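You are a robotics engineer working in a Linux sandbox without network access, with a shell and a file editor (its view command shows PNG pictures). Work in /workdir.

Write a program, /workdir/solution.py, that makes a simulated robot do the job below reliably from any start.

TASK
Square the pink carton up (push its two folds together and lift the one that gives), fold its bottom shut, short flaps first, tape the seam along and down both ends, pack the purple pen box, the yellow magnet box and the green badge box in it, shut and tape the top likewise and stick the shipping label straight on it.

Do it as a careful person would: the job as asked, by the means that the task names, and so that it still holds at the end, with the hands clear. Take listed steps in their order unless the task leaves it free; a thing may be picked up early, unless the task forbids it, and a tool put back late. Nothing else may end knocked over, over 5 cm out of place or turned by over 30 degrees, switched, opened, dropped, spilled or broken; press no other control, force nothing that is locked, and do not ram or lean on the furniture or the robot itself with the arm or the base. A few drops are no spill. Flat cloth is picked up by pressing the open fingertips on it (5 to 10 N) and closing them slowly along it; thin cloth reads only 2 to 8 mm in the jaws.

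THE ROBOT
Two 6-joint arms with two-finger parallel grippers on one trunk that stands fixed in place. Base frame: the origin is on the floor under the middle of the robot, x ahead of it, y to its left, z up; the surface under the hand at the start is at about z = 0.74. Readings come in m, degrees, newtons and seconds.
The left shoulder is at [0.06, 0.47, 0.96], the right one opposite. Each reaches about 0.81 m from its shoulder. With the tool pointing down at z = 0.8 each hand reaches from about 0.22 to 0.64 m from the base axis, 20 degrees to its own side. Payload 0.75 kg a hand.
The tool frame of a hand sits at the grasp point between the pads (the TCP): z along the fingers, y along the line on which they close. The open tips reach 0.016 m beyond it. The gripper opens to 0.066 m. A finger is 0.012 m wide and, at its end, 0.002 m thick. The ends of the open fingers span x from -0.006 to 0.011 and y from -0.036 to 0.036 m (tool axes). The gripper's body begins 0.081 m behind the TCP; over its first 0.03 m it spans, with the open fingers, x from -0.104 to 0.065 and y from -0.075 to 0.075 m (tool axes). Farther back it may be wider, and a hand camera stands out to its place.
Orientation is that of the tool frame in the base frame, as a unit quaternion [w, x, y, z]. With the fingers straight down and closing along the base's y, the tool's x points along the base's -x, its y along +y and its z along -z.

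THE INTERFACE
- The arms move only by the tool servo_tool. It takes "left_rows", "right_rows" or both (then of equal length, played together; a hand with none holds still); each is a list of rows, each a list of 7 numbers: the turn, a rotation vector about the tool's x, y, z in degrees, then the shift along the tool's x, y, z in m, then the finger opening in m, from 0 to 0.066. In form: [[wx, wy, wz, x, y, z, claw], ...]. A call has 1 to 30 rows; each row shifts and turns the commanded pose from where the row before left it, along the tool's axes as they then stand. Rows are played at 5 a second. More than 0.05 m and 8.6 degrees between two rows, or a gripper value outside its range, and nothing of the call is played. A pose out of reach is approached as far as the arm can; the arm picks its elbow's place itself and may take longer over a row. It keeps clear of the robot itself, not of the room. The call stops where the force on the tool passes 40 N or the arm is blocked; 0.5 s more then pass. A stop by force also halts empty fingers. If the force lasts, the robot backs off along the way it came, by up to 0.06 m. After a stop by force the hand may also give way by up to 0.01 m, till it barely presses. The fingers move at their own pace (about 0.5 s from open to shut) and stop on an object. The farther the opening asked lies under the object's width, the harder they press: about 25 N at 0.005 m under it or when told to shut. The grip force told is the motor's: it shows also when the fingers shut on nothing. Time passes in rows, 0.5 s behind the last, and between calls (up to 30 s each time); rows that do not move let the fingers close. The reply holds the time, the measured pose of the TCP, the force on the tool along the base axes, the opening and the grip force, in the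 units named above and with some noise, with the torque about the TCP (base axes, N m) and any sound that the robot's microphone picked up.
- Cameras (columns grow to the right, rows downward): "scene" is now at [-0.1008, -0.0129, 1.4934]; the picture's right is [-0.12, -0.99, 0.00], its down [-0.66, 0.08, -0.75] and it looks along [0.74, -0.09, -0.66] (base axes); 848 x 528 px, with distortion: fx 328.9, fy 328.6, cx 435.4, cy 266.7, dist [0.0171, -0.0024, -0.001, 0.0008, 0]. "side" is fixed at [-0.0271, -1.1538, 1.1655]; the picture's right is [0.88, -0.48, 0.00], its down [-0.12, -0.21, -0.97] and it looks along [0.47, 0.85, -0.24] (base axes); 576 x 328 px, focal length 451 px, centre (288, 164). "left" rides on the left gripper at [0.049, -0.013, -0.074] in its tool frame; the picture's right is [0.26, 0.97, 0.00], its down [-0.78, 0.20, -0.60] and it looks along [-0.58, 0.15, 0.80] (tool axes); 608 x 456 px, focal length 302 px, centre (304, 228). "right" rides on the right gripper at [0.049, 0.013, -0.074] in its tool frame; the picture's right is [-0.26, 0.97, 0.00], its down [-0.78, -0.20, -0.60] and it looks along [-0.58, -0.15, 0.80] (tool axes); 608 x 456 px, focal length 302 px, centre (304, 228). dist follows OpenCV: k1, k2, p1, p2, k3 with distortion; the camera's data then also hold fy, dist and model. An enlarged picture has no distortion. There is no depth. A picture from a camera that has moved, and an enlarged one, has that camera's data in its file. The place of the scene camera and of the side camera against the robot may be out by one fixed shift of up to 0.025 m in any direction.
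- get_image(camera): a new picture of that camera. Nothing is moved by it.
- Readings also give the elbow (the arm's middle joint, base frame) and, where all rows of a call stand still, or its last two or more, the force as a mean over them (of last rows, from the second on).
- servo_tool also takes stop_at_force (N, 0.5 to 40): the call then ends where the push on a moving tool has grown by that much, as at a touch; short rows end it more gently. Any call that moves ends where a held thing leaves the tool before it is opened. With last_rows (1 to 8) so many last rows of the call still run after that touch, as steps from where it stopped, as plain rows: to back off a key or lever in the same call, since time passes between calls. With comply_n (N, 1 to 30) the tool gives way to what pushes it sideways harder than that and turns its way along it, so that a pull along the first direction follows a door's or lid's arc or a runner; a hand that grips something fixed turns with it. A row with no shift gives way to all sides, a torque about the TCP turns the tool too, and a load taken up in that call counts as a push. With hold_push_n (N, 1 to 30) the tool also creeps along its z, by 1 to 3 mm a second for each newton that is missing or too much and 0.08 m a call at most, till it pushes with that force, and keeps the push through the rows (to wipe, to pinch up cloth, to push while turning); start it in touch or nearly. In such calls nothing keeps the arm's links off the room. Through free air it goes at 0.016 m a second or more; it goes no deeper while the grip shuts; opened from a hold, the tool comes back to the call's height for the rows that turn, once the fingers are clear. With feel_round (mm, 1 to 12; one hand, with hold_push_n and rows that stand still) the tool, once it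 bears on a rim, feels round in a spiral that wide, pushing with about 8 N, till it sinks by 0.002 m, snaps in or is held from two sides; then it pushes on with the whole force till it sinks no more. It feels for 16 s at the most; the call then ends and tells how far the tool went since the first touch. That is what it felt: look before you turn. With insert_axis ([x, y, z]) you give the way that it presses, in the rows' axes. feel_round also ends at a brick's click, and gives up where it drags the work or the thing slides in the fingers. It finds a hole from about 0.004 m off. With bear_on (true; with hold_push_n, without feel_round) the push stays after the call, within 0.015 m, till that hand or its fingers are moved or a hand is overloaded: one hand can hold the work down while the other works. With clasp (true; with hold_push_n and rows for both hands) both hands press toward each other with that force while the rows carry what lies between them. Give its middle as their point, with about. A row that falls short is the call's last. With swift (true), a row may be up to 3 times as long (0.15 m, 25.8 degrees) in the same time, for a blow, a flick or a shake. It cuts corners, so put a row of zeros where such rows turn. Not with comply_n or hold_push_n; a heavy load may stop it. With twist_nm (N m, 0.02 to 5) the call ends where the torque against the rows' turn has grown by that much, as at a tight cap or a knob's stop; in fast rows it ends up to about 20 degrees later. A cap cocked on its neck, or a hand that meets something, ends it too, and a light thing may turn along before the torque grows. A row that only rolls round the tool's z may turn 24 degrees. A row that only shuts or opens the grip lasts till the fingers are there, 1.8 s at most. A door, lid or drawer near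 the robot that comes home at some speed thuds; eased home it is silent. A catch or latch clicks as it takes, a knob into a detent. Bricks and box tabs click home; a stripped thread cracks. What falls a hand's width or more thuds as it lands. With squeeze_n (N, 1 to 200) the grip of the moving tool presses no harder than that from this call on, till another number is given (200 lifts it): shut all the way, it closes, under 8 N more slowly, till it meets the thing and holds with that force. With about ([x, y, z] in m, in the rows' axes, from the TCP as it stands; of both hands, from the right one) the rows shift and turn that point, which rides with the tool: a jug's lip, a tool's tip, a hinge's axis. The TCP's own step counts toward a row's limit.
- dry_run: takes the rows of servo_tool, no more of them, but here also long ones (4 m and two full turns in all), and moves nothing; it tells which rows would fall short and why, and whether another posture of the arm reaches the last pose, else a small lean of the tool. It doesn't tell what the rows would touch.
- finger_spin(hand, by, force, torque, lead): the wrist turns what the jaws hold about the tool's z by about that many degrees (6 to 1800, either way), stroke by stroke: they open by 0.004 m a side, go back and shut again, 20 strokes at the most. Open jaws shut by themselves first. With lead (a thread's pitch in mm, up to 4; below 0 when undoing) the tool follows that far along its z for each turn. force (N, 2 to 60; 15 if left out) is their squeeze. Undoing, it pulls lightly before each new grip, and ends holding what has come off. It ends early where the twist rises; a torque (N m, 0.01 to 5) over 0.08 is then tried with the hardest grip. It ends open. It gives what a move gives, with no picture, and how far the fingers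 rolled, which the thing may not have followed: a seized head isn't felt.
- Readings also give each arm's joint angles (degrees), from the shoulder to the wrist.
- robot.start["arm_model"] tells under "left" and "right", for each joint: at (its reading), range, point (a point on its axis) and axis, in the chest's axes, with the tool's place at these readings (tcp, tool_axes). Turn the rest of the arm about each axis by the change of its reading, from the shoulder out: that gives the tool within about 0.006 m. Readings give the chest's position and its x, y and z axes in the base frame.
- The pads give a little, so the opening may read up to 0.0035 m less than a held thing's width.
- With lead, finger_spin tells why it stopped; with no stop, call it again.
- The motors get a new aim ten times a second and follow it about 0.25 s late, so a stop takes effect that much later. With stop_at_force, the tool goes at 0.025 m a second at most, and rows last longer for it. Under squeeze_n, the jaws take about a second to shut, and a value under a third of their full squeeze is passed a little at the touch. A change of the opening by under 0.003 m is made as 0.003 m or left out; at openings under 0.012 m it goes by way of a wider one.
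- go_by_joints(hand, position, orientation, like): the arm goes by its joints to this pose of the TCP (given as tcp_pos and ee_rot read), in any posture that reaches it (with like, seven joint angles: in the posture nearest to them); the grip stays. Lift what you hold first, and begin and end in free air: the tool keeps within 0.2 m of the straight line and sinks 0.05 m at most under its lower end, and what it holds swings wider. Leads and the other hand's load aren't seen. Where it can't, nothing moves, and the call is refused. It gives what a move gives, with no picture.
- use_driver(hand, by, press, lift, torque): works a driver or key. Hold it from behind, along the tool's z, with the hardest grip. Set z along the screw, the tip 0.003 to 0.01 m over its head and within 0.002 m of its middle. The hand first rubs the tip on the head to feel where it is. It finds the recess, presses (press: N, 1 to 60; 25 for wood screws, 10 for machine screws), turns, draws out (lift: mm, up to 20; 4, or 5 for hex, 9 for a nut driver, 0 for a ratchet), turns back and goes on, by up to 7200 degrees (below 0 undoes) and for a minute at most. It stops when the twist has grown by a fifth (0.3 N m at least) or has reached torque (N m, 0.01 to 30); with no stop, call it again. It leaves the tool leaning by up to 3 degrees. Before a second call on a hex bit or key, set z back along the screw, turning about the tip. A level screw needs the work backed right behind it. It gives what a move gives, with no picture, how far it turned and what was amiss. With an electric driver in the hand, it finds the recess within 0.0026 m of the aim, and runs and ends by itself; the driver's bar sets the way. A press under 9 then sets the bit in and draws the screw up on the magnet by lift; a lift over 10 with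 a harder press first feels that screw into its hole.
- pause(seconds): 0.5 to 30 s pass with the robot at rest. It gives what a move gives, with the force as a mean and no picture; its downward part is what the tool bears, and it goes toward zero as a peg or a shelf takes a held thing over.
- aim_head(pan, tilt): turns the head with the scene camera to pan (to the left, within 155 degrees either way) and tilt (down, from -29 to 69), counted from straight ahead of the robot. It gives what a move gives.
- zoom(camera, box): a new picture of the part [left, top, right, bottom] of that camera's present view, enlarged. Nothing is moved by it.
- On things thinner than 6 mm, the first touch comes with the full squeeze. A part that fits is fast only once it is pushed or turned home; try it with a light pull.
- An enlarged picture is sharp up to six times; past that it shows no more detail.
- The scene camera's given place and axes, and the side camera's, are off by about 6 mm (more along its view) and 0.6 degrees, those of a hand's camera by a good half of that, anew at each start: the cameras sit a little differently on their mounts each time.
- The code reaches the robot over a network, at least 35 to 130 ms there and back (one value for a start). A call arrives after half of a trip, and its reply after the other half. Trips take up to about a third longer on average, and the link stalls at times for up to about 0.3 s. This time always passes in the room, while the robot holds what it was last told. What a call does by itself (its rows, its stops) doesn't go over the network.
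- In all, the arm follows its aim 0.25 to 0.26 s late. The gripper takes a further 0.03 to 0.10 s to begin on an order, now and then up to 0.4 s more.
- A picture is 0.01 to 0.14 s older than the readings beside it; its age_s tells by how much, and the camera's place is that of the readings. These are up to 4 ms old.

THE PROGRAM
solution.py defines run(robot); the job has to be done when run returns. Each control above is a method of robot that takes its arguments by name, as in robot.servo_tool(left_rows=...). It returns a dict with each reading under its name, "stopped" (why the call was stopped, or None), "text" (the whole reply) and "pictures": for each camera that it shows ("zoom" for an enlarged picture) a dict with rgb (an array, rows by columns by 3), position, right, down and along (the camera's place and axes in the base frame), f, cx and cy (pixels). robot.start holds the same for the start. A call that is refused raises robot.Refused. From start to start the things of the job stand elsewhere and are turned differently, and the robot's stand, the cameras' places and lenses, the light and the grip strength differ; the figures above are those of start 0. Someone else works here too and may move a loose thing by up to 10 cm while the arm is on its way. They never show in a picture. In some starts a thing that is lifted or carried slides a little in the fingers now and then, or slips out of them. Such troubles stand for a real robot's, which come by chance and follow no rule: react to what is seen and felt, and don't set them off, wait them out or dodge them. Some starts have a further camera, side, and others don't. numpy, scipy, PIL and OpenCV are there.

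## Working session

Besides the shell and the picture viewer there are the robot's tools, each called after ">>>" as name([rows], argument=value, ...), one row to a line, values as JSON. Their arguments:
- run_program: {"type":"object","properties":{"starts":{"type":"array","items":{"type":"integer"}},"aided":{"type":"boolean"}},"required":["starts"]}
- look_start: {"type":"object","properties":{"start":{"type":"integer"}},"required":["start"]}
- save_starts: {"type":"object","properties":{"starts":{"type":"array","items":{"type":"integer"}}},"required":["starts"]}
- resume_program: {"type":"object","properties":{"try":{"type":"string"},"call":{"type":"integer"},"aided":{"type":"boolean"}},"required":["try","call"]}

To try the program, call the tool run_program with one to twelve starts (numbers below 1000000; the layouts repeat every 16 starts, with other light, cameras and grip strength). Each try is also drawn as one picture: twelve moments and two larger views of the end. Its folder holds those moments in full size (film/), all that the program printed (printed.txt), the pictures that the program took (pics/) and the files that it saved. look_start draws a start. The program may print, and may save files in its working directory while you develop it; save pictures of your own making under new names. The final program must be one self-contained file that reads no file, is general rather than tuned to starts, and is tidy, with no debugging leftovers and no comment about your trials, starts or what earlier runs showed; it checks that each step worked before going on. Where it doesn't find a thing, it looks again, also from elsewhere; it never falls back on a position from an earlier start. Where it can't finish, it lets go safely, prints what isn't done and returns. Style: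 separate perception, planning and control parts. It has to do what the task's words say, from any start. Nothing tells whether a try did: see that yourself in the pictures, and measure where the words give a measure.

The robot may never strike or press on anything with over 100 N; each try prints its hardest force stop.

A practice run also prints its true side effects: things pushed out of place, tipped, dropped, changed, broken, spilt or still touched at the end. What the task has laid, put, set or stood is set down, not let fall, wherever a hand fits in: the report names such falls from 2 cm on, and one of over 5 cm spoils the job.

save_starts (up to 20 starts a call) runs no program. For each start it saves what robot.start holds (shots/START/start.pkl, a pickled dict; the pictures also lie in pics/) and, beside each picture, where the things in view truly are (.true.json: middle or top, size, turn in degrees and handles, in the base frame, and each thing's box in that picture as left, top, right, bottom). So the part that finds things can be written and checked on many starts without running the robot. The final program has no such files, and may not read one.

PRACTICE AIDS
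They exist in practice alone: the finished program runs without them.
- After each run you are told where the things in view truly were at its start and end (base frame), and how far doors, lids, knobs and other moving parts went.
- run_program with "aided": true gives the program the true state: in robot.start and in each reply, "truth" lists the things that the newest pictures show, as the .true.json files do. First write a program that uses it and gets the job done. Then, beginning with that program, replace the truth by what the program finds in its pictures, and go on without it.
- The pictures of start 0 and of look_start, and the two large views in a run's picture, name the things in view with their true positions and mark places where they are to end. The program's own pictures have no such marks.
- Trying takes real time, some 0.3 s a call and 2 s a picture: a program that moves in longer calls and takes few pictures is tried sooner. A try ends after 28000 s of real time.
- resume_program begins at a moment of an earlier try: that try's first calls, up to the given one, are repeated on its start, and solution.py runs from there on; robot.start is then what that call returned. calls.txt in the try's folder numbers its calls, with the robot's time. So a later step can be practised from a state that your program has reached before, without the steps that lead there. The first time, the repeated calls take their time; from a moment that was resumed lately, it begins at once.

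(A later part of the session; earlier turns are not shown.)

>>> run_program(starts=[139,140,135,14])

```text
start 139: the program ran to its end; ended at 227 s after 166 calls; force stops 0; side effects: none; picture: runs/151_start139/film.png
truly, at the start (base frame, m): pink carton middle [0.461, -0.084, 0.742], turned -97.0 degrees; purple pen box middle [0.489, 0.245, 0.755], turned -160.0 degrees; pink carton inside top [0.417, -0.079, 0.828], turned -97.0 degrees; yellow magnet box middle [0.353, 0.112, 0.756], turned 101.0 degrees; green badge box middle [0.497, 0.152, 0.758], turned 174.0 degrees; shipping label middle [0.648, 0.115, 0.815], turned -118.0 degrees; pink carton left bottom flap middle [0.376, -0.038, 0.749], turned to 0.0 degrees (shut 90.0, open 0.0); pink carton front bottom flap middle [0.368, -0.073, 0.742], turned to 0.0 degrees (shut 90.0, open 0.0); pink carton back bottom flap middle [0.347, -0.241, 0.752], turned to 0.0 degrees (shut 90.0, open 0.0); pink carton left wall middle [0.466, -0.05, 0.749], turned to 2.0 degrees (shut 90.0, open 0.0); pink carton right bottom flap middle [0.346, -0.277, 0.745], turned to -0.0 degrees (shut 90.0, open 0.0); label feeder middle [0.671, 0.103, 0.777], turned -118.0 degrees; pink carton back wall middle [0.44, -0.253, 0.752], turned to 178.0 degrees (shut 90.0, open 0.0); pink carton left top flap middle [0.555, -0.061, 0.749], turned to 0.0 degrees (shut 90.0, open 0.0); pink carton front top flap middle [0.554, -0.096, 0.742], turned to 0.0 degrees (shut 90.0, open 0.0); pink carton back top flap middle [0.533, -0.265, 0.752], turned to 0.0 degrees (shut 90.0, open 0.0)
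truly, at the end (base frame, m): pink carton middle [0.327, -0.076, 0.876], turned -72.0 degrees; purple pen box middle [0.484, 0.272, 0.755], turned 165.0 degrees; pink carton inside top [0.41, -0.049, 0.921], turned -72.0 degrees; yellow magnet box middle [0.402, 0.398, 0.756], turned 166.0 degrees; green badge box middle [0.561, 0.347, 0.758], turned 165.0 degrees; shipping label middle [0.648, 0.115, 0.815], turned -118.0 degrees; pink carton right bottom flap middle [0.448, -0.168, 0.966], turned to -0.0 degrees (shut 90.0, open 0.0); teal tape gun middle [0.494, -0.516, 0.769], turned 10.0 degrees; pink carton right wall middle [0.449, -0.168, 0.876], turned to 88.1 degrees (shut 90.0, open 0.0); pink carton front bottom flap middle [0.328, -0.076, 0.97], turned to 0.4 degrees (shut 90.0, open 0.0); pink carton left bottom flap middle [0.373, 0.064, 0.966], turned to 0.0 degrees (shut 90.0, open 0.0); pink carton right top flap middle [0.448, -0.168, 0.787], turned to -0.0 degrees (shut 90.0, open 0.0)
truly, parts that move: pink carton left bottom flap turns from 90 (shut) to 0 (open) degrees: 0 at the start, 0 to 0 on the way, 0 at the end; pink carton front bottom flap turns from 90 (shut) to 0 (open) degrees: 0 at the start, 0 to 0.4 on the way, 0.4 at the end; pink carton back bottom flap turns from 90 (shut) to 0 (open) degrees: 0 at the start, -2.4 to 0 on the way, -0.2 at the end; pink carton left wall turns from 90 (shut) to 0 (open) degrees: 2 at the start, 2 to 135 on the way, 88.1 at the end; pink carton right bottom flap turns from 90 (shut) to 0 (open) degrees: -0 at the start, -0 to -0 on the way, -0 at the end; pink carton back wall turns from 90 (shut) to 0 (open) degrees: 178 at the start, 45 to 178 on the way, 91.9 at the end; pink carton left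 top flap turns from 90 (shut) to 0 (open) degrees: 0 at the start, 0 to 0 on the way, -0 at the end; pink carton front top flap turns from 90 (shut) to 0 (open) degrees: 0 at the start, 0 to 1.4 on the way, 1.4 at the end
MARK stand_up call 166 t 227

start 140: the program ran to its end; ended at 228 s after 166 calls; force stops 0; side effects: none; picture: runs/151_start140/film.png
truly, at the start (base frame, m): pink carton middle [0.475, -0.061, 0.742], turned -92.0 degrees; purple pen box middle [0.539, 0.237, 0.755], turned -154.0 degrees; pink carton inside top [0.43, -0.06, 0.828], turned -92.0 degrees; yellow magnet box middle [0.369, 0.138, 0.756], turned -79.0 degrees; green badge box middle [0.468, 0.104, 0.758], turned -174.0 degrees; shipping label middle [0.707, 0.169, 0.815], turned -59.0 degrees; pink carton left bottom flap middle [0.386, -0.024, 0.749], turned to 0.0 degrees (shut 90.0, open 0.0); pink carton front bottom flap middle [0.381, -0.059, 0.742], turned to 0.0 degrees (shut 90.0, open 0.0); pink carton left wall middle [0.476, -0.026, 0.749], turned to 2.0 degrees (shut 90.0, open 0.0); pink carton back bottom flap middle [0.377, -0.229, 0.752], turned to 0.0 degrees (shut 90.0, open 0.0); pink carton right bottom flap middle [0.38, -0.264, 0.745], turned to -0.0 degrees (shut 90.0, open 0.0); pink carton back wall middle [0.471, -0.231, 0.752], turned to 178.0 degrees (shut 90.0, open 0.0); pink carton left top flap middle [0.566, -0.029, 0.749], turned to 0.0 degrees (shut 90.0, open 0.0); pink carton right wall middle [0.47, -0.267, 0.745], turned to 2.0 degrees (shut 90.0, open 0.0); pink carton front top flap middle [0.569, -0.064, 0.742], turned to 0.0 degrees (shut 90.0, open 0.0); pink carton back top flap middle [0.564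, -0.234, 0.752], turned to 0.0 degrees (shut 90.0, open 0.0)
truly, at the end (base frame, m): pink carton middle [0.349, -0.08, 0.876], turned -72.0 degrees; purple pen box middle [0.522, 0.27, 0.755], turned 165.0 degrees; pink carton inside top [0.432, -0.054, 0.921], turned -72.0 degrees; yellow magnet box middle [0.4, 0.398, 0.756], turned -15.0 degrees; green badge box middle [0.524, 0.371, 0.758], turned 165.0 degrees; shipping label middle [0.707, 0.169, 0.815], turned -59.0 degrees; pink carton right bottom flap middle [0.469, -0.172, 0.966], turned to -0.0 degrees (shut 90.0, open 0.0); pink carton right wall middle [0.469, -0.172, 0.876], turned to 88.2 degrees (shut 90.0, open 0.0); teal tape gun middle [0.544, -0.466, 0.769], turned 10.0 degrees; pink carton front bottom flap middle [0.349, -0.08, 0.97], turned to 0.3 degrees (shut 90.0, open 0.0); pink carton left bottom flap middle [0.396, 0.06, 0.966], turned to 0.0 degrees (shut 90.0, open 0.0); pink carton right top flap middle [0.469, -0.172, 0.787], turned to -0.0 degrees (shut 90.0, open 0.0)
truly, parts that move: pink carton left bottom flap turns from 90 (shut) to 0 (open) degrees: 0 at the start, 0 to 0 on the way, 0 at the end; pink carton front bottom flap turns from 90 (shut) to 0 (open) degrees: 0 at the start, 0 to 0.4 on the way, 0.3 at the end; pink carton left wall turns from 90 (shut) to 0 (open) degrees: 2 at the start, 2 to 135 on the way, 88.2 at the end; pink carton back bottom flap turns from 90 (shut) to 0 (open) degrees: 0 at the start, -1.9 to 0.3 on the way, 0.1 at the end; pink carton right bottom flap turns from 90 (shut) to 0 (open) degrees: -0 at the start, -0 to -0 on the way, -0 at the end; pink carton back wall turns from 90 (shut) to 0 (open) degrees: 178 at the start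, 45 to 178 on the way, 91.8 at the end; pink carton left top flap turns from 90 (shut) to 0 (open) degrees: 0 at the start, 0 to 0 on the way, -0 at the end; pink carton right wall turns from 90 (shut) to 0 (open) degrees: 2 at the start, 2 to 135 on the way, 88.2 at the end
MARK stand_up call 166 t 228

start 135: the program ran to its end; ended at 271 s after 192 calls; force stops 0; side effects: none; picture: runs/151_start135/film.png
truly, at the start (base frame, m): pink carton middle [0.409, -0.148, 0.742], turned -80.0 degrees; purple pen box middle [0.479, 0.257, 0.755], turned -38.0 degrees; pink carton inside top [0.365, -0.156, 0.828], turned -80.0 degrees; yellow magnet box middle [0.356, 0.043, 0.756], turned -151.0 degrees; green badge box middle [0.513, 0.071, 0.758], turned 86.0 degrees; shipping label middle [0.626, 0.142, 0.815], turned -78.0 degrees; pink carton left bottom flap middle [0.314, -0.13, 0.749], turned to 0.0 degrees (shut 90.0, open 0.0); pink carton front bottom flap middle [0.317, -0.165, 0.742], turned to 0.0 degrees (shut 90.0, open 0.0); pink carton left wall middle [0.403, -0.114, 0.749], turned to 2.0 degrees (shut 90.0, open 0.0); pink carton back bottom flap middle [0.347, -0.332, 0.752], turned to 0.0 degrees (shut 90.0, open 0.0); pink carton back wall middle [0.439, -0.315, 0.752], turned to 178.0 degrees (shut 90.0, open 0.0); pink carton left top flap middle [0.491, -0.098, 0.749], turned to 0.0 degrees (shut 90.0, open 0.0); pink carton front top flap middle [0.501, -0.132, 0.742], turned to 0.0 degrees (shut 90.0, open 0.0); pink carton right bottom flap middle [0.357, -0.366, 0.745], turned to -0.0 degrees (shut 90.0, open 0.0); pink carton right wall middle [0.446, -0.35, 0.745], turned to 2.0 degrees (shut 90.0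, open 0.0); pink carton back top flap middle [0.532, -0.299, 0.752], turned to 0.0 degrees (shut 90.0, open 0.0)
truly, at the end (base frame, m): pink carton middle [0.328, -0.073, 0.876], turned -71.0 degrees; purple pen box middle [0.49, 0.282, 0.755], turned -14.0 degrees; pink carton inside top [0.41, -0.045, 0.921], turned -71.0 degrees; yellow magnet box middle [0.382, 0.407, 0.756], turned 167.0 degrees; green badge box middle [0.503, 0.384, 0.758], turned 76.0 degrees; shipping label middle [0.626, 0.142, 0.815], turned -78.0 degrees; pink carton right bottom flap middle [0.45, -0.161, 0.966], turned to -0.0 degrees (shut 90.0, open 0.0); teal tape gun middle [0.494, -0.516, 0.769], turned 10.0 degrees; pink carton right wall middle [0.451, -0.161, 0.876], turned to 88.9 degrees (shut 90.0, open 0.0); pink carton front bottom flap middle [0.328, -0.073, 0.97], turned to 0.1 degrees (shut 90.0, open 0.0); pink carton left bottom flap middle [0.371, 0.069, 0.966], turned to 0.2 degrees (shut 90.0, open 0.0); pink carton right top flap middle [0.45, -0.161, 0.787], turned to 0.0 degrees (shut 90.0, open 0.0)
truly, parts that move: pink carton left bottom flap turns from 90 (shut) to 0 (open) degrees: 0 at the start, 0 to 0.2 on the way, 0.2 at the end; pink carton front bottom flap turns from 90 (shut) to 0 (open) degrees: 0 at the start, -0.1 to 0.1 on the way, 0.1 at the end; pink carton left wall turns from 90 (shut) to 0 (open) degrees: 2 at the start, 2 to 135 on the way, 88.9 at the end; pink carton back bottom flap turns from 90 (shut) to 0 (open) degrees: 0 at the start, -1.1 to 0.5 on the way, 0.5 at the end; pink carton back wall turns from 90 (shut) to 0 (open) degrees: 178 at the start, 45 to 178 on the way, 91.1 at the end; pink carton left top flap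 turns from 90 (shut) to 0 (open) degrees: 0 at the start, 0 to 0.1 on the way, 0 at the end; pink carton front top flap turns from 90 (shut) to 0 (open) degrees: 0 at the start, 0 to 0.8 on the way, 0.8 at the end; pink carton right bottom flap turns from 90 (shut) to 0 (open) degrees: -0 at the start, -0 to -0 on the way, -0 at the end
/workdir/dev/cart.py:17: RuntimeWarning: Mean of empty slice.
  R=Rot.align_vectors(B-B.mean(0),A-A.mean(0))[0].as_matrix(); c=B.mean(0)-R@A.mean(0)
  ret = ret.dtype.type(ret / rcount)
Setback: the fold has not risen
MARK stand_up call 192 t 270

start 14: the program ran to its end; ended at 217 s after 168 calls; force stops 0; side effects: none; picture: runs/151_start14/film.png
truly, at the start (base frame, m): pink carton middle [0.505, -0.141, 0.742], turned -89.0 degrees; purple pen box middle [0.379, 0.194, 0.755], turned -136.0 degrees; pink carton inside top [0.46, -0.142, 0.828], turned -89.0 degrees; yellow magnet box middle [0.391, 0.042, 0.756], turned -74.0 degrees; green badge box middle [0.498, 0.21, 0.758], turned -166.0 degrees; shipping label middle [0.623, 0.123, 0.815], turned -118.0 degrees; pink carton left bottom flap middle [0.415, -0.107, 0.749], turned to 0.0 degrees (shut 90.0, open 0.0); pink carton front bottom flap middle [0.411, -0.142, 0.742], turned to 0.0 degrees (shut 90.0, open 0.0); pink carton back bottom flap middle [0.413, -0.312, 0.752], turned to 0.0 degrees (shut 90.0, open 0.0); pink carton left wall middle [0.504, -0.106, 0.749], turned to 2.0 degrees (shut 90.0, open 0.0); pink carton right bottom flap middle [0.417, -0.347, 0.745], turned to -0.0 degrees (shut 90.0, open 0.0); label feeder middle [0.646, 0.111, 0.777], turned -118.0 degrees; pink carton back wall middle [0.507, -0.311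, 0.752], turned to 178.0 degrees (shut 90.0, open 0.0); pink carton right wall middle [0.507, -0.346, 0.745], turned to 2.0 degrees (shut 90.0, open 0.0); pink carton left top flap middle [0.594, -0.105, 0.749], turned to 0.0 degrees (shut 90.0, open 0.0); pink carton front top flap middle [0.599, -0.14, 0.742], turned to 0.0 degrees (shut 90.0, open 0.0)
truly, at the end (base frame, m): pink carton middle [0.322, -0.077, 0.876], turned -72.0 degrees; purple pen box middle [0.436, 0.397, 0.755], turned 165.0 degrees; pink carton inside top [0.404, -0.05, 0.921], turned -72.0 degrees; yellow magnet box middle [0.4, 0.274, 0.756], turned -15.0 degrees; green badge box middle [0.536, 0.271, 0.758], turned 165.0 degrees; shipping label middle [0.623, 0.123, 0.815], turned -118.0 degrees; pink carton right bottom flap middle [0.443, -0.168, 0.966], turned to -0.0 degrees (shut 90.0, open 0.0); teal tape gun middle [0.494, -0.516, 0.769], turned 10.0 degrees; pink carton right wall middle [0.443, -0.168, 0.876], turned to 88.2 degrees (shut 90.0, open 0.0); pink carton front bottom flap middle [0.322, -0.077, 0.97], turned to 0.1 degrees (shut 90.0, open 0.0); pink carton left bottom flap middle [0.367, 0.063, 0.966], turned to 0.0 degrees (shut 90.0, open 0.0); pink carton right top flap middle [0.443, -0.168, 0.787], turned to 0.2 degrees (shut 90.0, open 0.0)
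truly, parts that move: pink carton left bottom flap turns from 90 (shut) to 0 (open) degrees: 0 at the start, 0 to 0 on the way, 0 at the end; pink carton front bottom flap turns from 90 (shut) to 0 (open) degrees: 0 at the start, 0 to 0.1 on the way, 0.1 at the end; pink carton back bottom flap turns from 90 (shut) to 0 (open) degrees: 0 at the start, -2.4 to 0 on the way, -0.2 at the end; pink carton left wall turns from 90 (shut) to 0 (open) degrees: 2 at the start, 2 to 135 on the way, 88.2 at the end; pink carton right bottom flap turns from 90 (shut) to 0 (open) degrees: -0 at the start, -0 to -0 on the way, -0 at the end; pink carton back wall turns from 90 (shut) to 0 (open) degrees: 178 at the start, 45 to 178 on the way, 91.8 at the end; pink carton right wall turns from 90 (shut) to 0 (open) degrees: 2 at the start, 2 to 135 on the way, 88.2 at the end; pink carton left top flap turns from 90 (shut) to 0 (open) degrees: 0 at the start, 0 to 0 on the way, -0 at the end
MARK stand_up call 168 t 216
```

```bash
cd /workdir; cp old/solution_150.py solution.py; for s in 139 140 135 14; do echo == $s; grep -h "lies flat\|tube \[\|Setback\|TROUBLE\|CRASH\|MARK stand" runs/151_start$s/log.txt | cut -c1-120; done
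```

```text
== 139
   tube [(0.005, 3)]
   tube [(0.006, 3)]
   tube [(0.006, 3)]
   tube [(0.005, 3)]
   tube [(0.005, 2)]
   tube [(0.005, 3)]
   lies flat? 0.011 42
   tube [(0.007, 90)]
MARK stand_up call 166 t 227
== 140
   tube [(0.007, 1)]
   tube [(0.007, 1)]
   tube [(0.007, 1)]
   tube [(0.006, 1)]
   tube [(0.007, 1)]
   tube [(0.006, 1)]
   lies flat? 0.007 46
   tube [(0.01, 91)]
MARK stand_up call 166 t 228
== 135
   tube [(0.009, 3)]
   tube [(0.009, 3)]
   tube [(0.009, 3)]
   tube [(0.009, 3)]
   tube [(0.009, 3)]
   tube [(0.008, 4)]
   lies flat? 0.01 3
Setback: the fold has not risen
   tube [(0.008, 3)]
   tube [(0.008, 3)]
   lies flat? 0.01 42
   tube [(0.008, 90)]
MARK stand_up call 192 t 270
== 14
   tube [(0.01, 3)]
   tube [(0.01, 3)]
   tube [(0.01, 3)]
   tube [(0.009, 3)]
   tube [(0.01, 3)]
   tube [(0.01, 3)]
   lies flat? 0.011 42
   tube [(0.007, 90)]
MARK stand_up call 168 t 216
```

```bash
cd /workdir; python3 dev/build.py; python3 tmp/unused.py solution.py; diff old/solution_150.py solution.py; cp solution.py old/solution_152.py; grep -n "pickle\|# dev\|/workdir\|truth" solution.py
```

```text
2139 lines
unused __getitem__
unused run
attr stored only {'__doc__'}
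undefined set()
long lines 3 154
588a589,594
> def lies_flat(view, flat):
>     """Whether the carton, which the hands partly hide, is seen to be still folded flat."""
>     misfit, _, opening = min((match_tube(view, flat.at(WIDTH / 2), flat.yaw, opening) for opening in (5, 45)), key=lambda result: result[0])
>     return misfit < 0.12 and opening < 12
> 
> 
1826a1833,1834
>             if angle == 45:
>                 require(not lies_flat(self.eyes.view(*self.eyes.WHOLE), flat), 'the fold has not risen')
```

>>> run_program(starts=[144,145,146,147,148,149,150,151,152,153,154,155])

```text
start 144: the program ran to its end; ended at 1163 s after 631 calls; force stops 0; side effects: none; picture: runs/152_start144/film.png
truly, at the start (base frame, m): pink carton middle [0.484, -0.11, 0.742], turned -94.0 degrees; purple pen box middle [0.449, 0.227, 0.755], turned 104.0 degrees; pink carton inside top [0.44, -0.107, 0.828], turned -94.0 degrees; yellow magnet box middle [0.347, 0.117, 0.756], turned 147.0 degrees; green badge box middle [0.484, 0.087, 0.758], turned -165.0 degrees; shipping label middle [0.653, 0.113, 0.815], turned -112.0 degrees; pink carton left bottom flap middle [0.397, -0.069, 0.749], turned to 0.0 degrees (shut 90.0, open 0.0); pink carton front bottom flap middle [0.39, -0.104, 0.742], turned to 0.0 degrees (shut 90.0, open 0.0); label feeder middle [0.677, 0.103, 0.777], turned -112.0 degrees; pink carton back bottom flap middle [0.379, -0.274, 0.752], turned to 0.0 degrees (shut 90.0, open 0.0); pink carton left wall middle [0.486, -0.075, 0.749], turned to 2.0 degrees (shut 90.0, open 0.0); pink carton left top flap middle [0.576, -0.081, 0.749], turned to 0.0 degrees (shut 90.0, open 0.0); pink carton back wall middle [0.473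, -0.28, 0.752], turned to 178.0 degrees (shut 90.0, open 0.0); pink carton front top flap middle [0.578, -0.117, 0.742], turned to 0.0 degrees (shut 90.0, open 0.0)
truly, at the end (base frame, m): pink carton middle [0.361, -0.175, 0.792], turned 154.0 degrees; purple pen box middle [0.347, -0.114, 0.762], turned 154.0 degrees; pink carton inside top [0.398, -0.097, 0.748], turned 154.0 degrees; yellow magnet box middle [0.358, -0.041, 0.763], turned 154.0 degrees; green badge box middle [0.431, -0.07, 0.764], turned 154.0 degrees; shipping label middle [0.379, -0.133, 0.845], turned -115.0 degrees; teal tape gun middle [0.49, -0.508, 0.769], turned 11.0 degrees; pink carton front top flap middle [0.379, -0.136, 0.843], turned to 90.3 degrees (shut 90.0, open 0.0); pink carton left top flap middle [0.466, -0.131, 0.835], turned to 95.9 degrees (shut 90.0, open 0.0)
truly, parts that move: pink carton left bottom flap turns from 90 (shut) to 0 (open) degrees: 0 at the start, 0 to 149.5 on the way, 89.7 at the end; pink carton front bottom flap turns from 90 (shut) to 0 (open) degrees: 0 at the start, -36.4 to 90.3 on the way, 90 at the end; pink carton back bottom flap turns from 90 (shut) to 0 (open) degrees: 0 at the start, -38 to 90.4 on the way, 90 at the end; pink carton left wall turns from 90 (shut) to 0 (open) degrees: 2 at the start, 2 to 135 on the way, 87.8 at the end; pink carton left top flap turns from 90 (shut) to 0 (open) degrees: 0 at the start, 0 to 157.3 on the way, 95.9 at the end; pink carton back wall turns from 90 (shut) to 0 (open) degrees: 178 at the start, 45 to 178 on the way, 92.2 at the end; pink carton front top flap turns from 90 (shut) to 0 (open) degrees: 0 at the start, -43.3 to 90.4 on the way, 90.3 at the end; pink carton back top flap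 turns from 90 (shut) to 0 (open) degrees: 0 at the start, -44.8 to 90.3 on the way, 90.2 at the end
Setback: stopped in row 4 (left hand): the held thing left the tool; the commanded pose is now the measured one
Setback: stopped in row 10 (right hand): the held thing left the tool; the commanded pose is now the measured one
The carton is packed, taped and labelled.

start 145: the program ran to its end; ended at 1038 s after 546 calls; force stops 0; side effects: none; picture: runs/152_start145/film.png
truly, at the start (base frame, m): pink carton middle [0.478, -0.124, 0.742], turned -86.0 degrees; purple pen box middle [0.491, 0.112, 0.755], turned 60.0 degrees; pink carton inside top [0.434, -0.128, 0.828], turned -86.0 degrees; yellow magnet box middle [0.359, 0.086, 0.756], turned -30.0 degrees; green badge box middle [0.531, 0.241, 0.758], turned -95.0 degrees; shipping label middle [0.6, 0.12, 0.815], turned -90.0 degrees; pink carton back bottom flap middle [0.397, -0.301, 0.752], turned to 0.0 degrees (shut 90.0, open 0.0); pink carton front bottom flap middle [0.384, -0.131, 0.742], turned to 0.0 degrees (shut 90.0, open 0.0); pink carton left bottom flap middle [0.386, -0.096, 0.749], turned to 0.0 degrees (shut 90.0, open 0.0); pink carton right bottom flap middle [0.404, -0.336, 0.745], turned to -0.0 degrees (shut 90.0, open 0.0); pink carton back wall middle [0.491, -0.294, 0.752], turned to 178.0 degrees (shut 90.0, open 0.0); pink carton left wall middle [0.475, -0.089, 0.749], turned to 2.0 degrees (shut 90.0, open 0.0); label feeder middle [0.626, 0.12, 0.777], turned -90.0 degrees; pink carton back top flap middle [0.585, -0.286, 0.752], turned to 0.0 degrees (shut 90.0, open 0.0); pink carton front top flap middle [0.572, -0.117, 0.742], turned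 to 0.0 degrees (shut 90.0, open 0.0); pink carton left top flap middle [0.565, -0.082, 0.749], turned to 0.0 degrees (shut 90.0, open 0.0)
truly, at the end (base frame, m): pink carton middle [0.356, -0.183, 0.792], turned 157.0 degrees; purple pen box middle [0.339, -0.128, 0.762], turned -24.0 degrees; pink carton inside top [0.39, -0.103, 0.748], turned 157.0 degrees; yellow magnet box middle [0.351, -0.048, 0.763], turned -24.0 degrees; green badge box middle [0.42, -0.078, 0.764], turned -24.0 degrees; shipping label middle [0.374, -0.138, 0.845], turned -113.0 degrees; teal tape gun middle [0.488, -0.506, 0.769], turned 9.0 degrees; pink carton front top flap middle [0.373, -0.143, 0.843], turned to 90.3 degrees (shut 90.0, open 0.0); pink carton left top flap middle [0.46, -0.135, 0.834], turned to 96.9 degrees (shut 90.0, open 0.0)
truly, parts that move: pink carton back bottom flap turns from 90 (shut) to 0 (open) degrees: 0 at the start, -37.7 to 90.4 on the way, 90 at the end; pink carton front bottom flap turns from 90 (shut) to 0 (open) degrees: 0 at the start, -37.3 to 90.3 on the way, 90 at the end; pink carton left bottom flap turns from 90 (shut) to 0 (open) degrees: 0 at the start, 0 to 143.9 on the way, 89.7 at the end; pink carton right bottom flap turns from 90 (shut) to 0 (open) degrees: -0 at the start, -0 to 159.1 on the way, 89.7 at the end; pink carton back wall turns from 90 (shut) to 0 (open) degrees: 178 at the start, 45 to 178 on the way, 92 at the end; pink carton left wall turns from 90 (shut) to 0 (open) degrees: 2 at the start, 2 to 135 on the way, 88 at the end; pink carton back top flap turns from 90 (shut) to 0 (open) degrees: 0 at the start, -45.1 to 90.3 on the way, 90.2 at the end; pink carton front top flap turns from 90 (shut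) to 0 (open) degrees: 0 at the start, -39.2 to 90.5 on the way, 90.3 at the end
The carton is packed, taped and labelled.

start 146: the program ran to its end; ended at 989 s after 557 calls; force stops 0; side effects: none; picture: runs/152_start146/film.png
truly, at the start (base frame, m): pink carton middle [0.447, -0.128, 0.742], turned -69.0 degrees; purple pen box middle [0.521, 0.229, 0.755], turned 178.0 degrees; pink carton inside top [0.405, -0.144, 0.828], turned -69.0 degrees; yellow magnet box middle [0.361, 0.128, 0.756], turned 84.0 degrees; green badge box middle [0.489, 0.114, 0.758], turned -65.0 degrees; shipping label middle [0.627, 0.129, 0.815], turned -97.0 degrees; pink carton left bottom flap middle [0.35, -0.127, 0.749], turned to 0.0 degrees (shut 90.0, open 0.0); pink carton front bottom flap middle [0.359, -0.161, 0.742], turned to 0.0 degrees (shut 90.0, open 0.0); pink carton left wall middle [0.434, -0.095, 0.749], turned to 2.0 degrees (shut 90.0, open 0.0); pink carton back bottom flap middle [0.42, -0.32, 0.752], turned to 0.0 degrees (shut 90.0, open 0.0); pink carton left top flap middle [0.518, -0.063, 0.749], turned to 0.0 degrees (shut 90.0, open 0.0); label feeder middle [0.653, 0.126, 0.777], turned -97.0 degrees; pink carton back wall middle [0.507, -0.287, 0.752], turned to 178.0 degrees (shut 90.0, open 0.0); pink carton front top flap middle [0.534, -0.094, 0.742], turned to 0.0 degrees (shut 90.0, open 0.0); pink carton right bottom flap middle [0.436, -0.351, 0.745], turned to -0.0 degrees (shut 90.0, open 0.0); pink carton right wall middle [0.52, -0.32, 0.745], turned to 2.0 degrees (shut 90.0, open 0.0)
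truly, at the end (base frame, m): pink carton middle [0.37, -0.183, 0.792], turned 157.0 degrees; purple pen box middle [0.356, -0.132, 0.762], turned 158.0 degrees; pink carton inside top [0.403, -0.104, 0.748], turned 157.0 degrees; yellow magnet box middle [0.359, -0.047, 0.763], turned 158.0 degrees; green badge box middle [0.434, -0.08, 0.764], turned -22.0 degrees; shipping label middle [0.384, -0.138, 0.845], turned -112.0 degrees; teal tape gun middle [0.489, -0.516, 0.769], turned 11.0 degrees; pink carton front top flap middle [0.386, -0.144, 0.843], turned to 90.2 degrees (shut 90.0, open 0.0); pink carton left top flap middle [0.472, -0.134, 0.835], turned to 95.4 degrees (shut 90.0, open 0.0)
truly, parts that move: pink carton left bottom flap turns from 90 (shut) to 0 (open) degrees: 0 at the start, 0 to 147.5 on the way, 89.7 at the end; pink carton front bottom flap turns from 90 (shut) to 0 (open) degrees: 0 at the start, -39.6 to 90.3 on the way, 90 at the end; pink carton left wall turns from 90 (shut) to 0 (open) degrees: 2 at the start, 2 to 135 on the way, 87.7 at the end; pink carton back bottom flap turns from 90 (shut) to 0 (open) degrees: 0 at the start, -39.1 to 90.4 on the way, 90 at the end; pink carton left top flap turns from 90 (shut) to 0 (open) degrees: 0 at the start, 0 to 156.3 on the way, 95.4 at the end; pink carton back wall turns from 90 (shut) to 0 (open) degrees: 178 at the start, 45 to 178 on the way, 92.3 at the end; pink carton front top flap turns from 90 (shut) to 0 (open) degrees: 0 at the start, -43.7 to 90.4 on the way, 90.2 at the end; pink carton right bottom flap turns from 90 (shut) to 0 (open) degrees: -0 at the start, -0 to 157.7 on the way, 89.7 at the end
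Setback: the yellow box has moved
The carton is packed, taped and labelled.

start 147: the program ran to its end; ended at 1210 s after 662 calls; force stops 0; side effects: none; picture: runs/152_start147/film.png
truly, at the start (base frame, m): pink carton middle [0.503, -0.128, 0.742], turned -87.0 degrees; purple pen box middle [0.416, 0.164, 0.755], turned -177.0 degrees; pink carton inside top [0.458, -0.13, 0.828], turned -87.0 degrees; yellow magnet box middle [0.366, 0.046, 0.756], turned -11.0 degrees; green badge box middle [0.477, 0.062, 0.758], turned -46.0 degrees; shipping label middle [0.653, 0.085, 0.815], turned -119.0 degrees; pink carton back bottom flap middle [0.417, -0.302, 0.752], turned to 0.0 degrees (shut 90.0, open 0.0); pink carton front bottom flap middle [0.409, -0.132, 0.742], turned to 0.0 degrees (shut 90.0, open 0.0); pink carton left bottom flap middle [0.411, -0.097, 0.749], turned to 0.0 degrees (shut 90.0, open 0.0); pink carton right bottom flap middle [0.423, -0.337, 0.745], turned to -0.0 degrees (shut 90.0, open 0.0); pink carton back wall middle [0.511, -0.297, 0.752], turned to 178.0 degrees (shut 90.0, open 0.0); pink carton left wall middle [0.501, -0.093, 0.749], turned to 2.0 degrees (shut 90.0, open 0.0); pink carton right wall middle [0.513, -0.333, 0.745], turned to 2.0 degrees (shut 90.0, open 0.0); pink carton back top flap middle [0.605, -0.293, 0.752], turned to 0.0 degrees (shut 90.0, open 0.0); pink carton front top flap middle [0.597, -0.123, 0.742], turned to 0.0 degrees (shut 90.0, open 0.0); pink carton left top flap middle [0.591, -0.088, 0.749], turned to 0.0 degrees (shut 90.0, open 0.0)
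truly, at the end (base frame, m): pink carton middle [0.391, -0.185, 0.792], turned 162.0 degrees; purple pen box middle [0.371, -0.128, 0.762], turned 161.0 degrees; pink carton inside top [0.418, -0.102, 0.748], turned 162.0 degrees; yellow magnet box middle [0.374, -0.05, 0.763], turned -17.0 degrees; green badge box middle [0.448, -0.076, 0.764], turned -18.0 degrees; shipping label middle [0.404, -0.138, 0.845], turned -108.0 degrees; teal tape gun middle [0.501, -0.514, 0.769], turned 8.0 degrees; pink carton front top flap middle [0.404, -0.144, 0.843], turned to 90.3 degrees (shut 90.0, open 0.0)
truly, parts that move: pink carton back bottom flap turns from 90 (shut) to 0 (open) degrees: 0 at the start, -42 to 90.5 on the way, 90 at the end; pink carton front bottom flap turns from 90 (shut) to 0 (open) degrees: 0 at the start, -37.3 to 90.3 on the way, 90 at the end; pink carton left bottom flap turns from 90 (shut) to 0 (open) degrees: 0 at the start, 0 to 151.3 on the way, 89.7 at the end; pink carton right bottom flap turns from 90 (shut) to 0 (open) degrees: -0 at the start, -0 to 158.9 on the way, 89.7 at the end; pink carton back wall turns from 90 (shut) to 0 (open) degrees: 178 at the start, 45 to 178 on the way, 92.3 at the end; pink carton left wall turns from 90 (shut) to 0 (open) degrees: 2 at the start, 2 to 135 on the way, 87.7 at the end; pink carton right wall turns from 90 (shut) to 0 (open) degrees: 2 at the start, 2 to 135 on the way, 87.7 at the end; pink carton back top flap turns from 90 (shut) to 0 (open) degrees: 0 at the start, -47.6 to 90.3 on the way, 90.2 at the end
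Setback: the purple box has moved
Setback: stopped in row 10 (left hand): the held thing left the tool; the commanded pose is now the measured one
Setback: stopped in row 6 (left hand): the held thing left the tool; the commanded pose is now the measured one
Setback: the right arm does not reach [ 0.377 -0.078  1.058]
The carton is packed, taped and labelled.

start 148: the program ran to its end; ended at 1026 s after 545 calls; force stops 0; side effects: none; picture: runs/152_start148/film.png
truly, at the start (base frame, m): pink carton middle [0.41, -0.113, 0.742], turned -78.0 degrees; purple pen box middle [0.503, 0.227, 0.755], turned -177.0 degrees; pink carton inside top [0.366, -0.122, 0.828], turned -78.0 degrees; yellow magnet box middle [0.338, 0.079, 0.756], turned 107.0 degrees; green badge box middle [0.449, 0.088, 0.758], turned -108.0 degrees; shipping label middle [0.609, 0.097, 0.815], turned -92.0 degrees; pink carton left bottom flap middle [0.315, -0.097, 0.749], turned to 0.0 degrees (shut 90.0, open 0.0); pink carton front bottom flap middle [0.318, -0.132, 0.742], turned to 0.0 degrees (shut 90.0, open 0.0); pink carton left wall middle [0.403, -0.078, 0.749], turned to 2.0 degrees (shut 90.0, open 0.0); pink carton back bottom flap middle [0.352, -0.298, 0.752], turned to 0.0 degrees (shut 90.0, open 0.0); pink carton back wall middle [0.444, -0.279, 0.752], turned to 178.0 degrees (shut 90.0, open 0.0); pink carton left top flap middle [0.491, -0.06, 0.749], turned to 0.0 degrees (shut 90.0, open 0.0); pink carton front top flap middle [0.502, -0.094, 0.742], turned to 0.0 degrees (shut 90.0, open 0.0); pink carton right bottom flap middle [0.363, -0.332, 0.745], turned to -0.0 degrees (shut 90.0, open 0.0); pink carton right wall middle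 [0.451, -0.314, 0.745], turned to 2.0 degrees (shut 90.0, open 0.0); pink carton back top flap middle [0.536, -0.26, 0.752], turned to 0.0 degrees (shut 90.0, open 0.0)
truly, at the end (base frame, m): pink carton middle [0.363, -0.188, 0.792], turned 155.0 degrees; purple pen box middle [0.348, -0.131, 0.762], turned 155.0 degrees; pink carton inside top [0.4, -0.11, 0.748], turned 155.0 degrees; yellow magnet box middle [0.359, -0.051, 0.763], turned 155.0 degrees; green badge box middle [0.431, -0.08, 0.764], turned -24.0 degrees; shipping label middle [0.379, -0.142, 0.845], turned -115.0 degrees; teal tape gun middle [0.495, -0.506, 0.769], turned 13.0 degrees; pink carton front top flap middle [0.381, -0.149, 0.843], turned to 90.3 degrees (shut 90.0, open 0.0); pink carton left top flap middle [0.468, -0.143, 0.834], turned to 96.4 degrees (shut 90.0, open 0.0)
truly, parts that move: pink carton left bottom flap turns from 90 (shut) to 0 (open) degrees: 0 at the start, 0 to 146.8 on the way, 89.7 at the end; pink carton front bottom flap turns from 90 (shut) to 0 (open) degrees: 0 at the start, -37.1 to 90.3 on the way, 90 at the end; pink carton left wall turns from 90 (shut) to 0 (open) degrees: 2 at the start, 2 to 135 on the way, 87.7 at the end; pink carton back bottom flap turns from 90 (shut) to 0 (open) degrees: 0 at the start, -38.5 to 90.4 on the way, 90 at the end; pink carton back wall turns from 90 (shut) to 0 (open) degrees: 178 at the start, 45 to 178 on the way, 92.3 at the end; pink carton left top flap turns from 90 (shut) to 0 (open) degrees: 0 at the start, 0 to 157.8 on the way, 96.4 at the end; pink carton front top flap turns from 90 (shut) to 0 (open) degrees: 0 at the start, -44.4 to 90.4 on the way, 90.3 at the end; pink carton right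 bottom flap turns from 90 (shut) to 0 (open) degrees: -0 at the start, -0 to 158.3 on the way, 89.7 at the end
The carton is packed, taped and labelled.

start 149: the program ran to its end; ended at 976 s after 531 calls; force stops 0; side effects: none; picture: runs/152_start149/film.png
truly, at the start (base frame, m): pink carton middle [0.401, -0.122, 0.742], turned -82.0 degrees; purple pen box middle [0.436, 0.176, 0.755], turned -10.0 degrees; pink carton inside top [0.357, -0.128, 0.828], turned -82.0 degrees; yellow magnet box middle [0.483, 0.081, 0.756], turned -35.0 degrees; green badge box middle [0.449, 0.291, 0.758], turned 64.0 degrees; shipping label middle [0.629, 0.096, 0.815], turned -72.0 degrees; pink carton left bottom flap middle [0.307, -0.1, 0.749], turned to 0.0 degrees (shut 90.0, open 0.0); pink carton front bottom flap middle [0.308, -0.135, 0.742], turned to 0.0 degrees (shut 90.0, open 0.0); pink carton left wall middle [0.396, -0.087, 0.749], turned to 2.0 degrees (shut 90.0, open 0.0); pink carton back bottom flap middle [0.332, -0.303, 0.752], turned to 0.0 degrees (shut 90.0, open 0.0); pink carton left top flap middle [0.485, -0.074, 0.749], turned to 0.0 degrees (shut 90.0, open 0.0); pink carton back wall middle [0.425, -0.29, 0.752], turned to 178.0 degrees (shut 90.0, open 0.0); pink carton front top flap middle [0.494, -0.108, 0.742], turned to 0.0 degrees (shut 90.0, open 0.0); pink carton right bottom flap middle [0.341, -0.337, 0.745], turned to -0.0 degrees (shut 90.0, open 0.0); pink carton right wall middle [0.43, -0.325, 0.745], turned to 2.0 degrees (shut 90.0, open 0.0); pink carton back top flap middle [0.518, -0.276, 0.752], turned to 0.0 degrees (shut 90.0, open 0.0)
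truly, at the end (base frame, m): pink carton middle [0.366, -0.191, 0.792], turned 157.0 degrees; purple pen box middle [0.354, -0.13, 0.762], turned -24.0 degrees; pink carton inside top [0.4, -0.111, 0.748], turned 157.0 degrees; yellow magnet box middle [0.362, -0.053, 0.763], turned -22.0 degrees; green badge box middle [0.43, -0.082, 0.764], turned 158.0 degrees; shipping label middle [0.383, -0.145, 0.845], turned -113.0 degrees; teal tape gun middle [0.495, -0.514, 0.769], turned 9.0 degrees; pink carton front top flap middle [0.383, -0.151, 0.843], turned to 90.3 degrees (shut 90.0, open 0.0); pink carton left top flap middle [0.469, -0.142, 0.834], turned to 97.0 degrees (shut 90.0, open 0.0)
truly, parts that move: pink carton left bottom flap turns from 90 (shut) to 0 (open) degrees: 0 at the start, 0 to 150 on the way, 89.7 at the end; pink carton front bottom flap turns from 90 (shut) to 0 (open) degrees: 0 at the start, -37.4 to 90.4 on the way, 90 at the end; pink carton left wall turns from 90 (shut) to 0 (open) degrees: 2 at the start, 2 to 135 on the way, 87.7 at the end; pink carton back bottom flap turns from 90 (shut) to 0 (open) degrees: 0 at the start, -41.3 to 90.4 on the way, 90 at the end; pink carton left top flap turns from 90 (shut) to 0 (open) degrees: 0 at the start, 0 to 158.9 on the way, 97 at the end; pink carton back wall turns from 90 (shut) to 0 (open) degrees: 178 at the start, 45 to 178 on the way, 92.3 at the end; pink carton front top flap turns from 90 (shut) to 0 (open) degrees: 0 at the start, -43.3 to 90.4 on the way, 90.3 at the end; pink carton right bottom flap turns from 90 (shut) to 0 (open) degrees: -0 at the start, -0 to 159.4 on the way, 89.7 at the end
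The carton is packed, taped and labelled.

start 150: the program ran to its end; ended at 1078 s after 590 calls; force stops 0; side effects: none; picture: runs/152_start150/film.png
truly, at the start (base frame, m): pink carton middle [0.434, -0.126, 0.742], turned -59.0 degrees; purple pen box middle [0.445, 0.173, 0.755], turned -1.0 degrees; pink carton inside top [0.395, -0.148, 0.828], turned -59.0 degrees; yellow magnet box middle [0.475, 0.267, 0.756], turned -1.0 degrees; green badge box middle [0.362, 0.057, 0.758], turned -71.0 degrees; shipping label middle [0.613, 0.137, 0.815], turned -75.0 degrees; pink carton front bottom flap middle [0.353, -0.174, 0.742], turned to 0.0 degrees (shut 90.0, open 0.0); pink carton left bottom flap middle [0.339, -0.142, 0.749], turned to 0.0 degrees (shut 90.0, open 0.0); pink carton left wall middle [0.416, -0.095, 0.749], turned to 2.0 degrees (shut 90.0, open 0.0); pink carton back bottom flap middle [0.44, -0.32, 0.752], turned to 0.0 degrees (shut 90.0, open 0.0); pink carton back wall middle [0.521, -0.272, 0.752], turned to 178.0 degrees (shut 90.0, open 0.0); pink carton right bottom flap middle [0.462, -0.348, 0.745], turned to -0.0 degrees (shut 90.0, open 0.0); pink carton left top flap middle [0.493, -0.049, 0.749], turned to 0.0 degrees (shut 90.0, open 0.0); pink carton front top flap middle [0.514, -0.078, 0.742], turned to 0.0 degrees (shut 90.0, open 0.0); pink carton right wall middle [0.539, -0.302, 0.745], turned to 2.0 degrees (shut 90.0, open 0.0); pink carton back top flap middle [0.601, -0.223, 0.752], turned to 0.0 degrees (shut 90.0, open 0.0)
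truly, at the end (base frame, m): pink carton middle [0.368, -0.178, 0.792], turned 161.0 degrees; purple pen box middle [0.346, -0.104, 0.762], turned -52.0 degrees; pink carton inside top [0.396, -0.096, 0.748], turned 161.0 degrees; yellow magnet box middle [0.359, -0.026, 0.776], turned -21.0 degrees; green badge box middle [0.43, -0.068, 0.764], turned -20.0 degrees; shipping label middle [0.383, -0.129, 0.845], turned -109.0 degrees; teal tape gun middle [0.497, -0.517, 0.769], turned 9.0 degrees; pink carton front top flap middle [0.382, -0.137, 0.843], turned to 90.2 degrees (shut 90.0, open 0.0)
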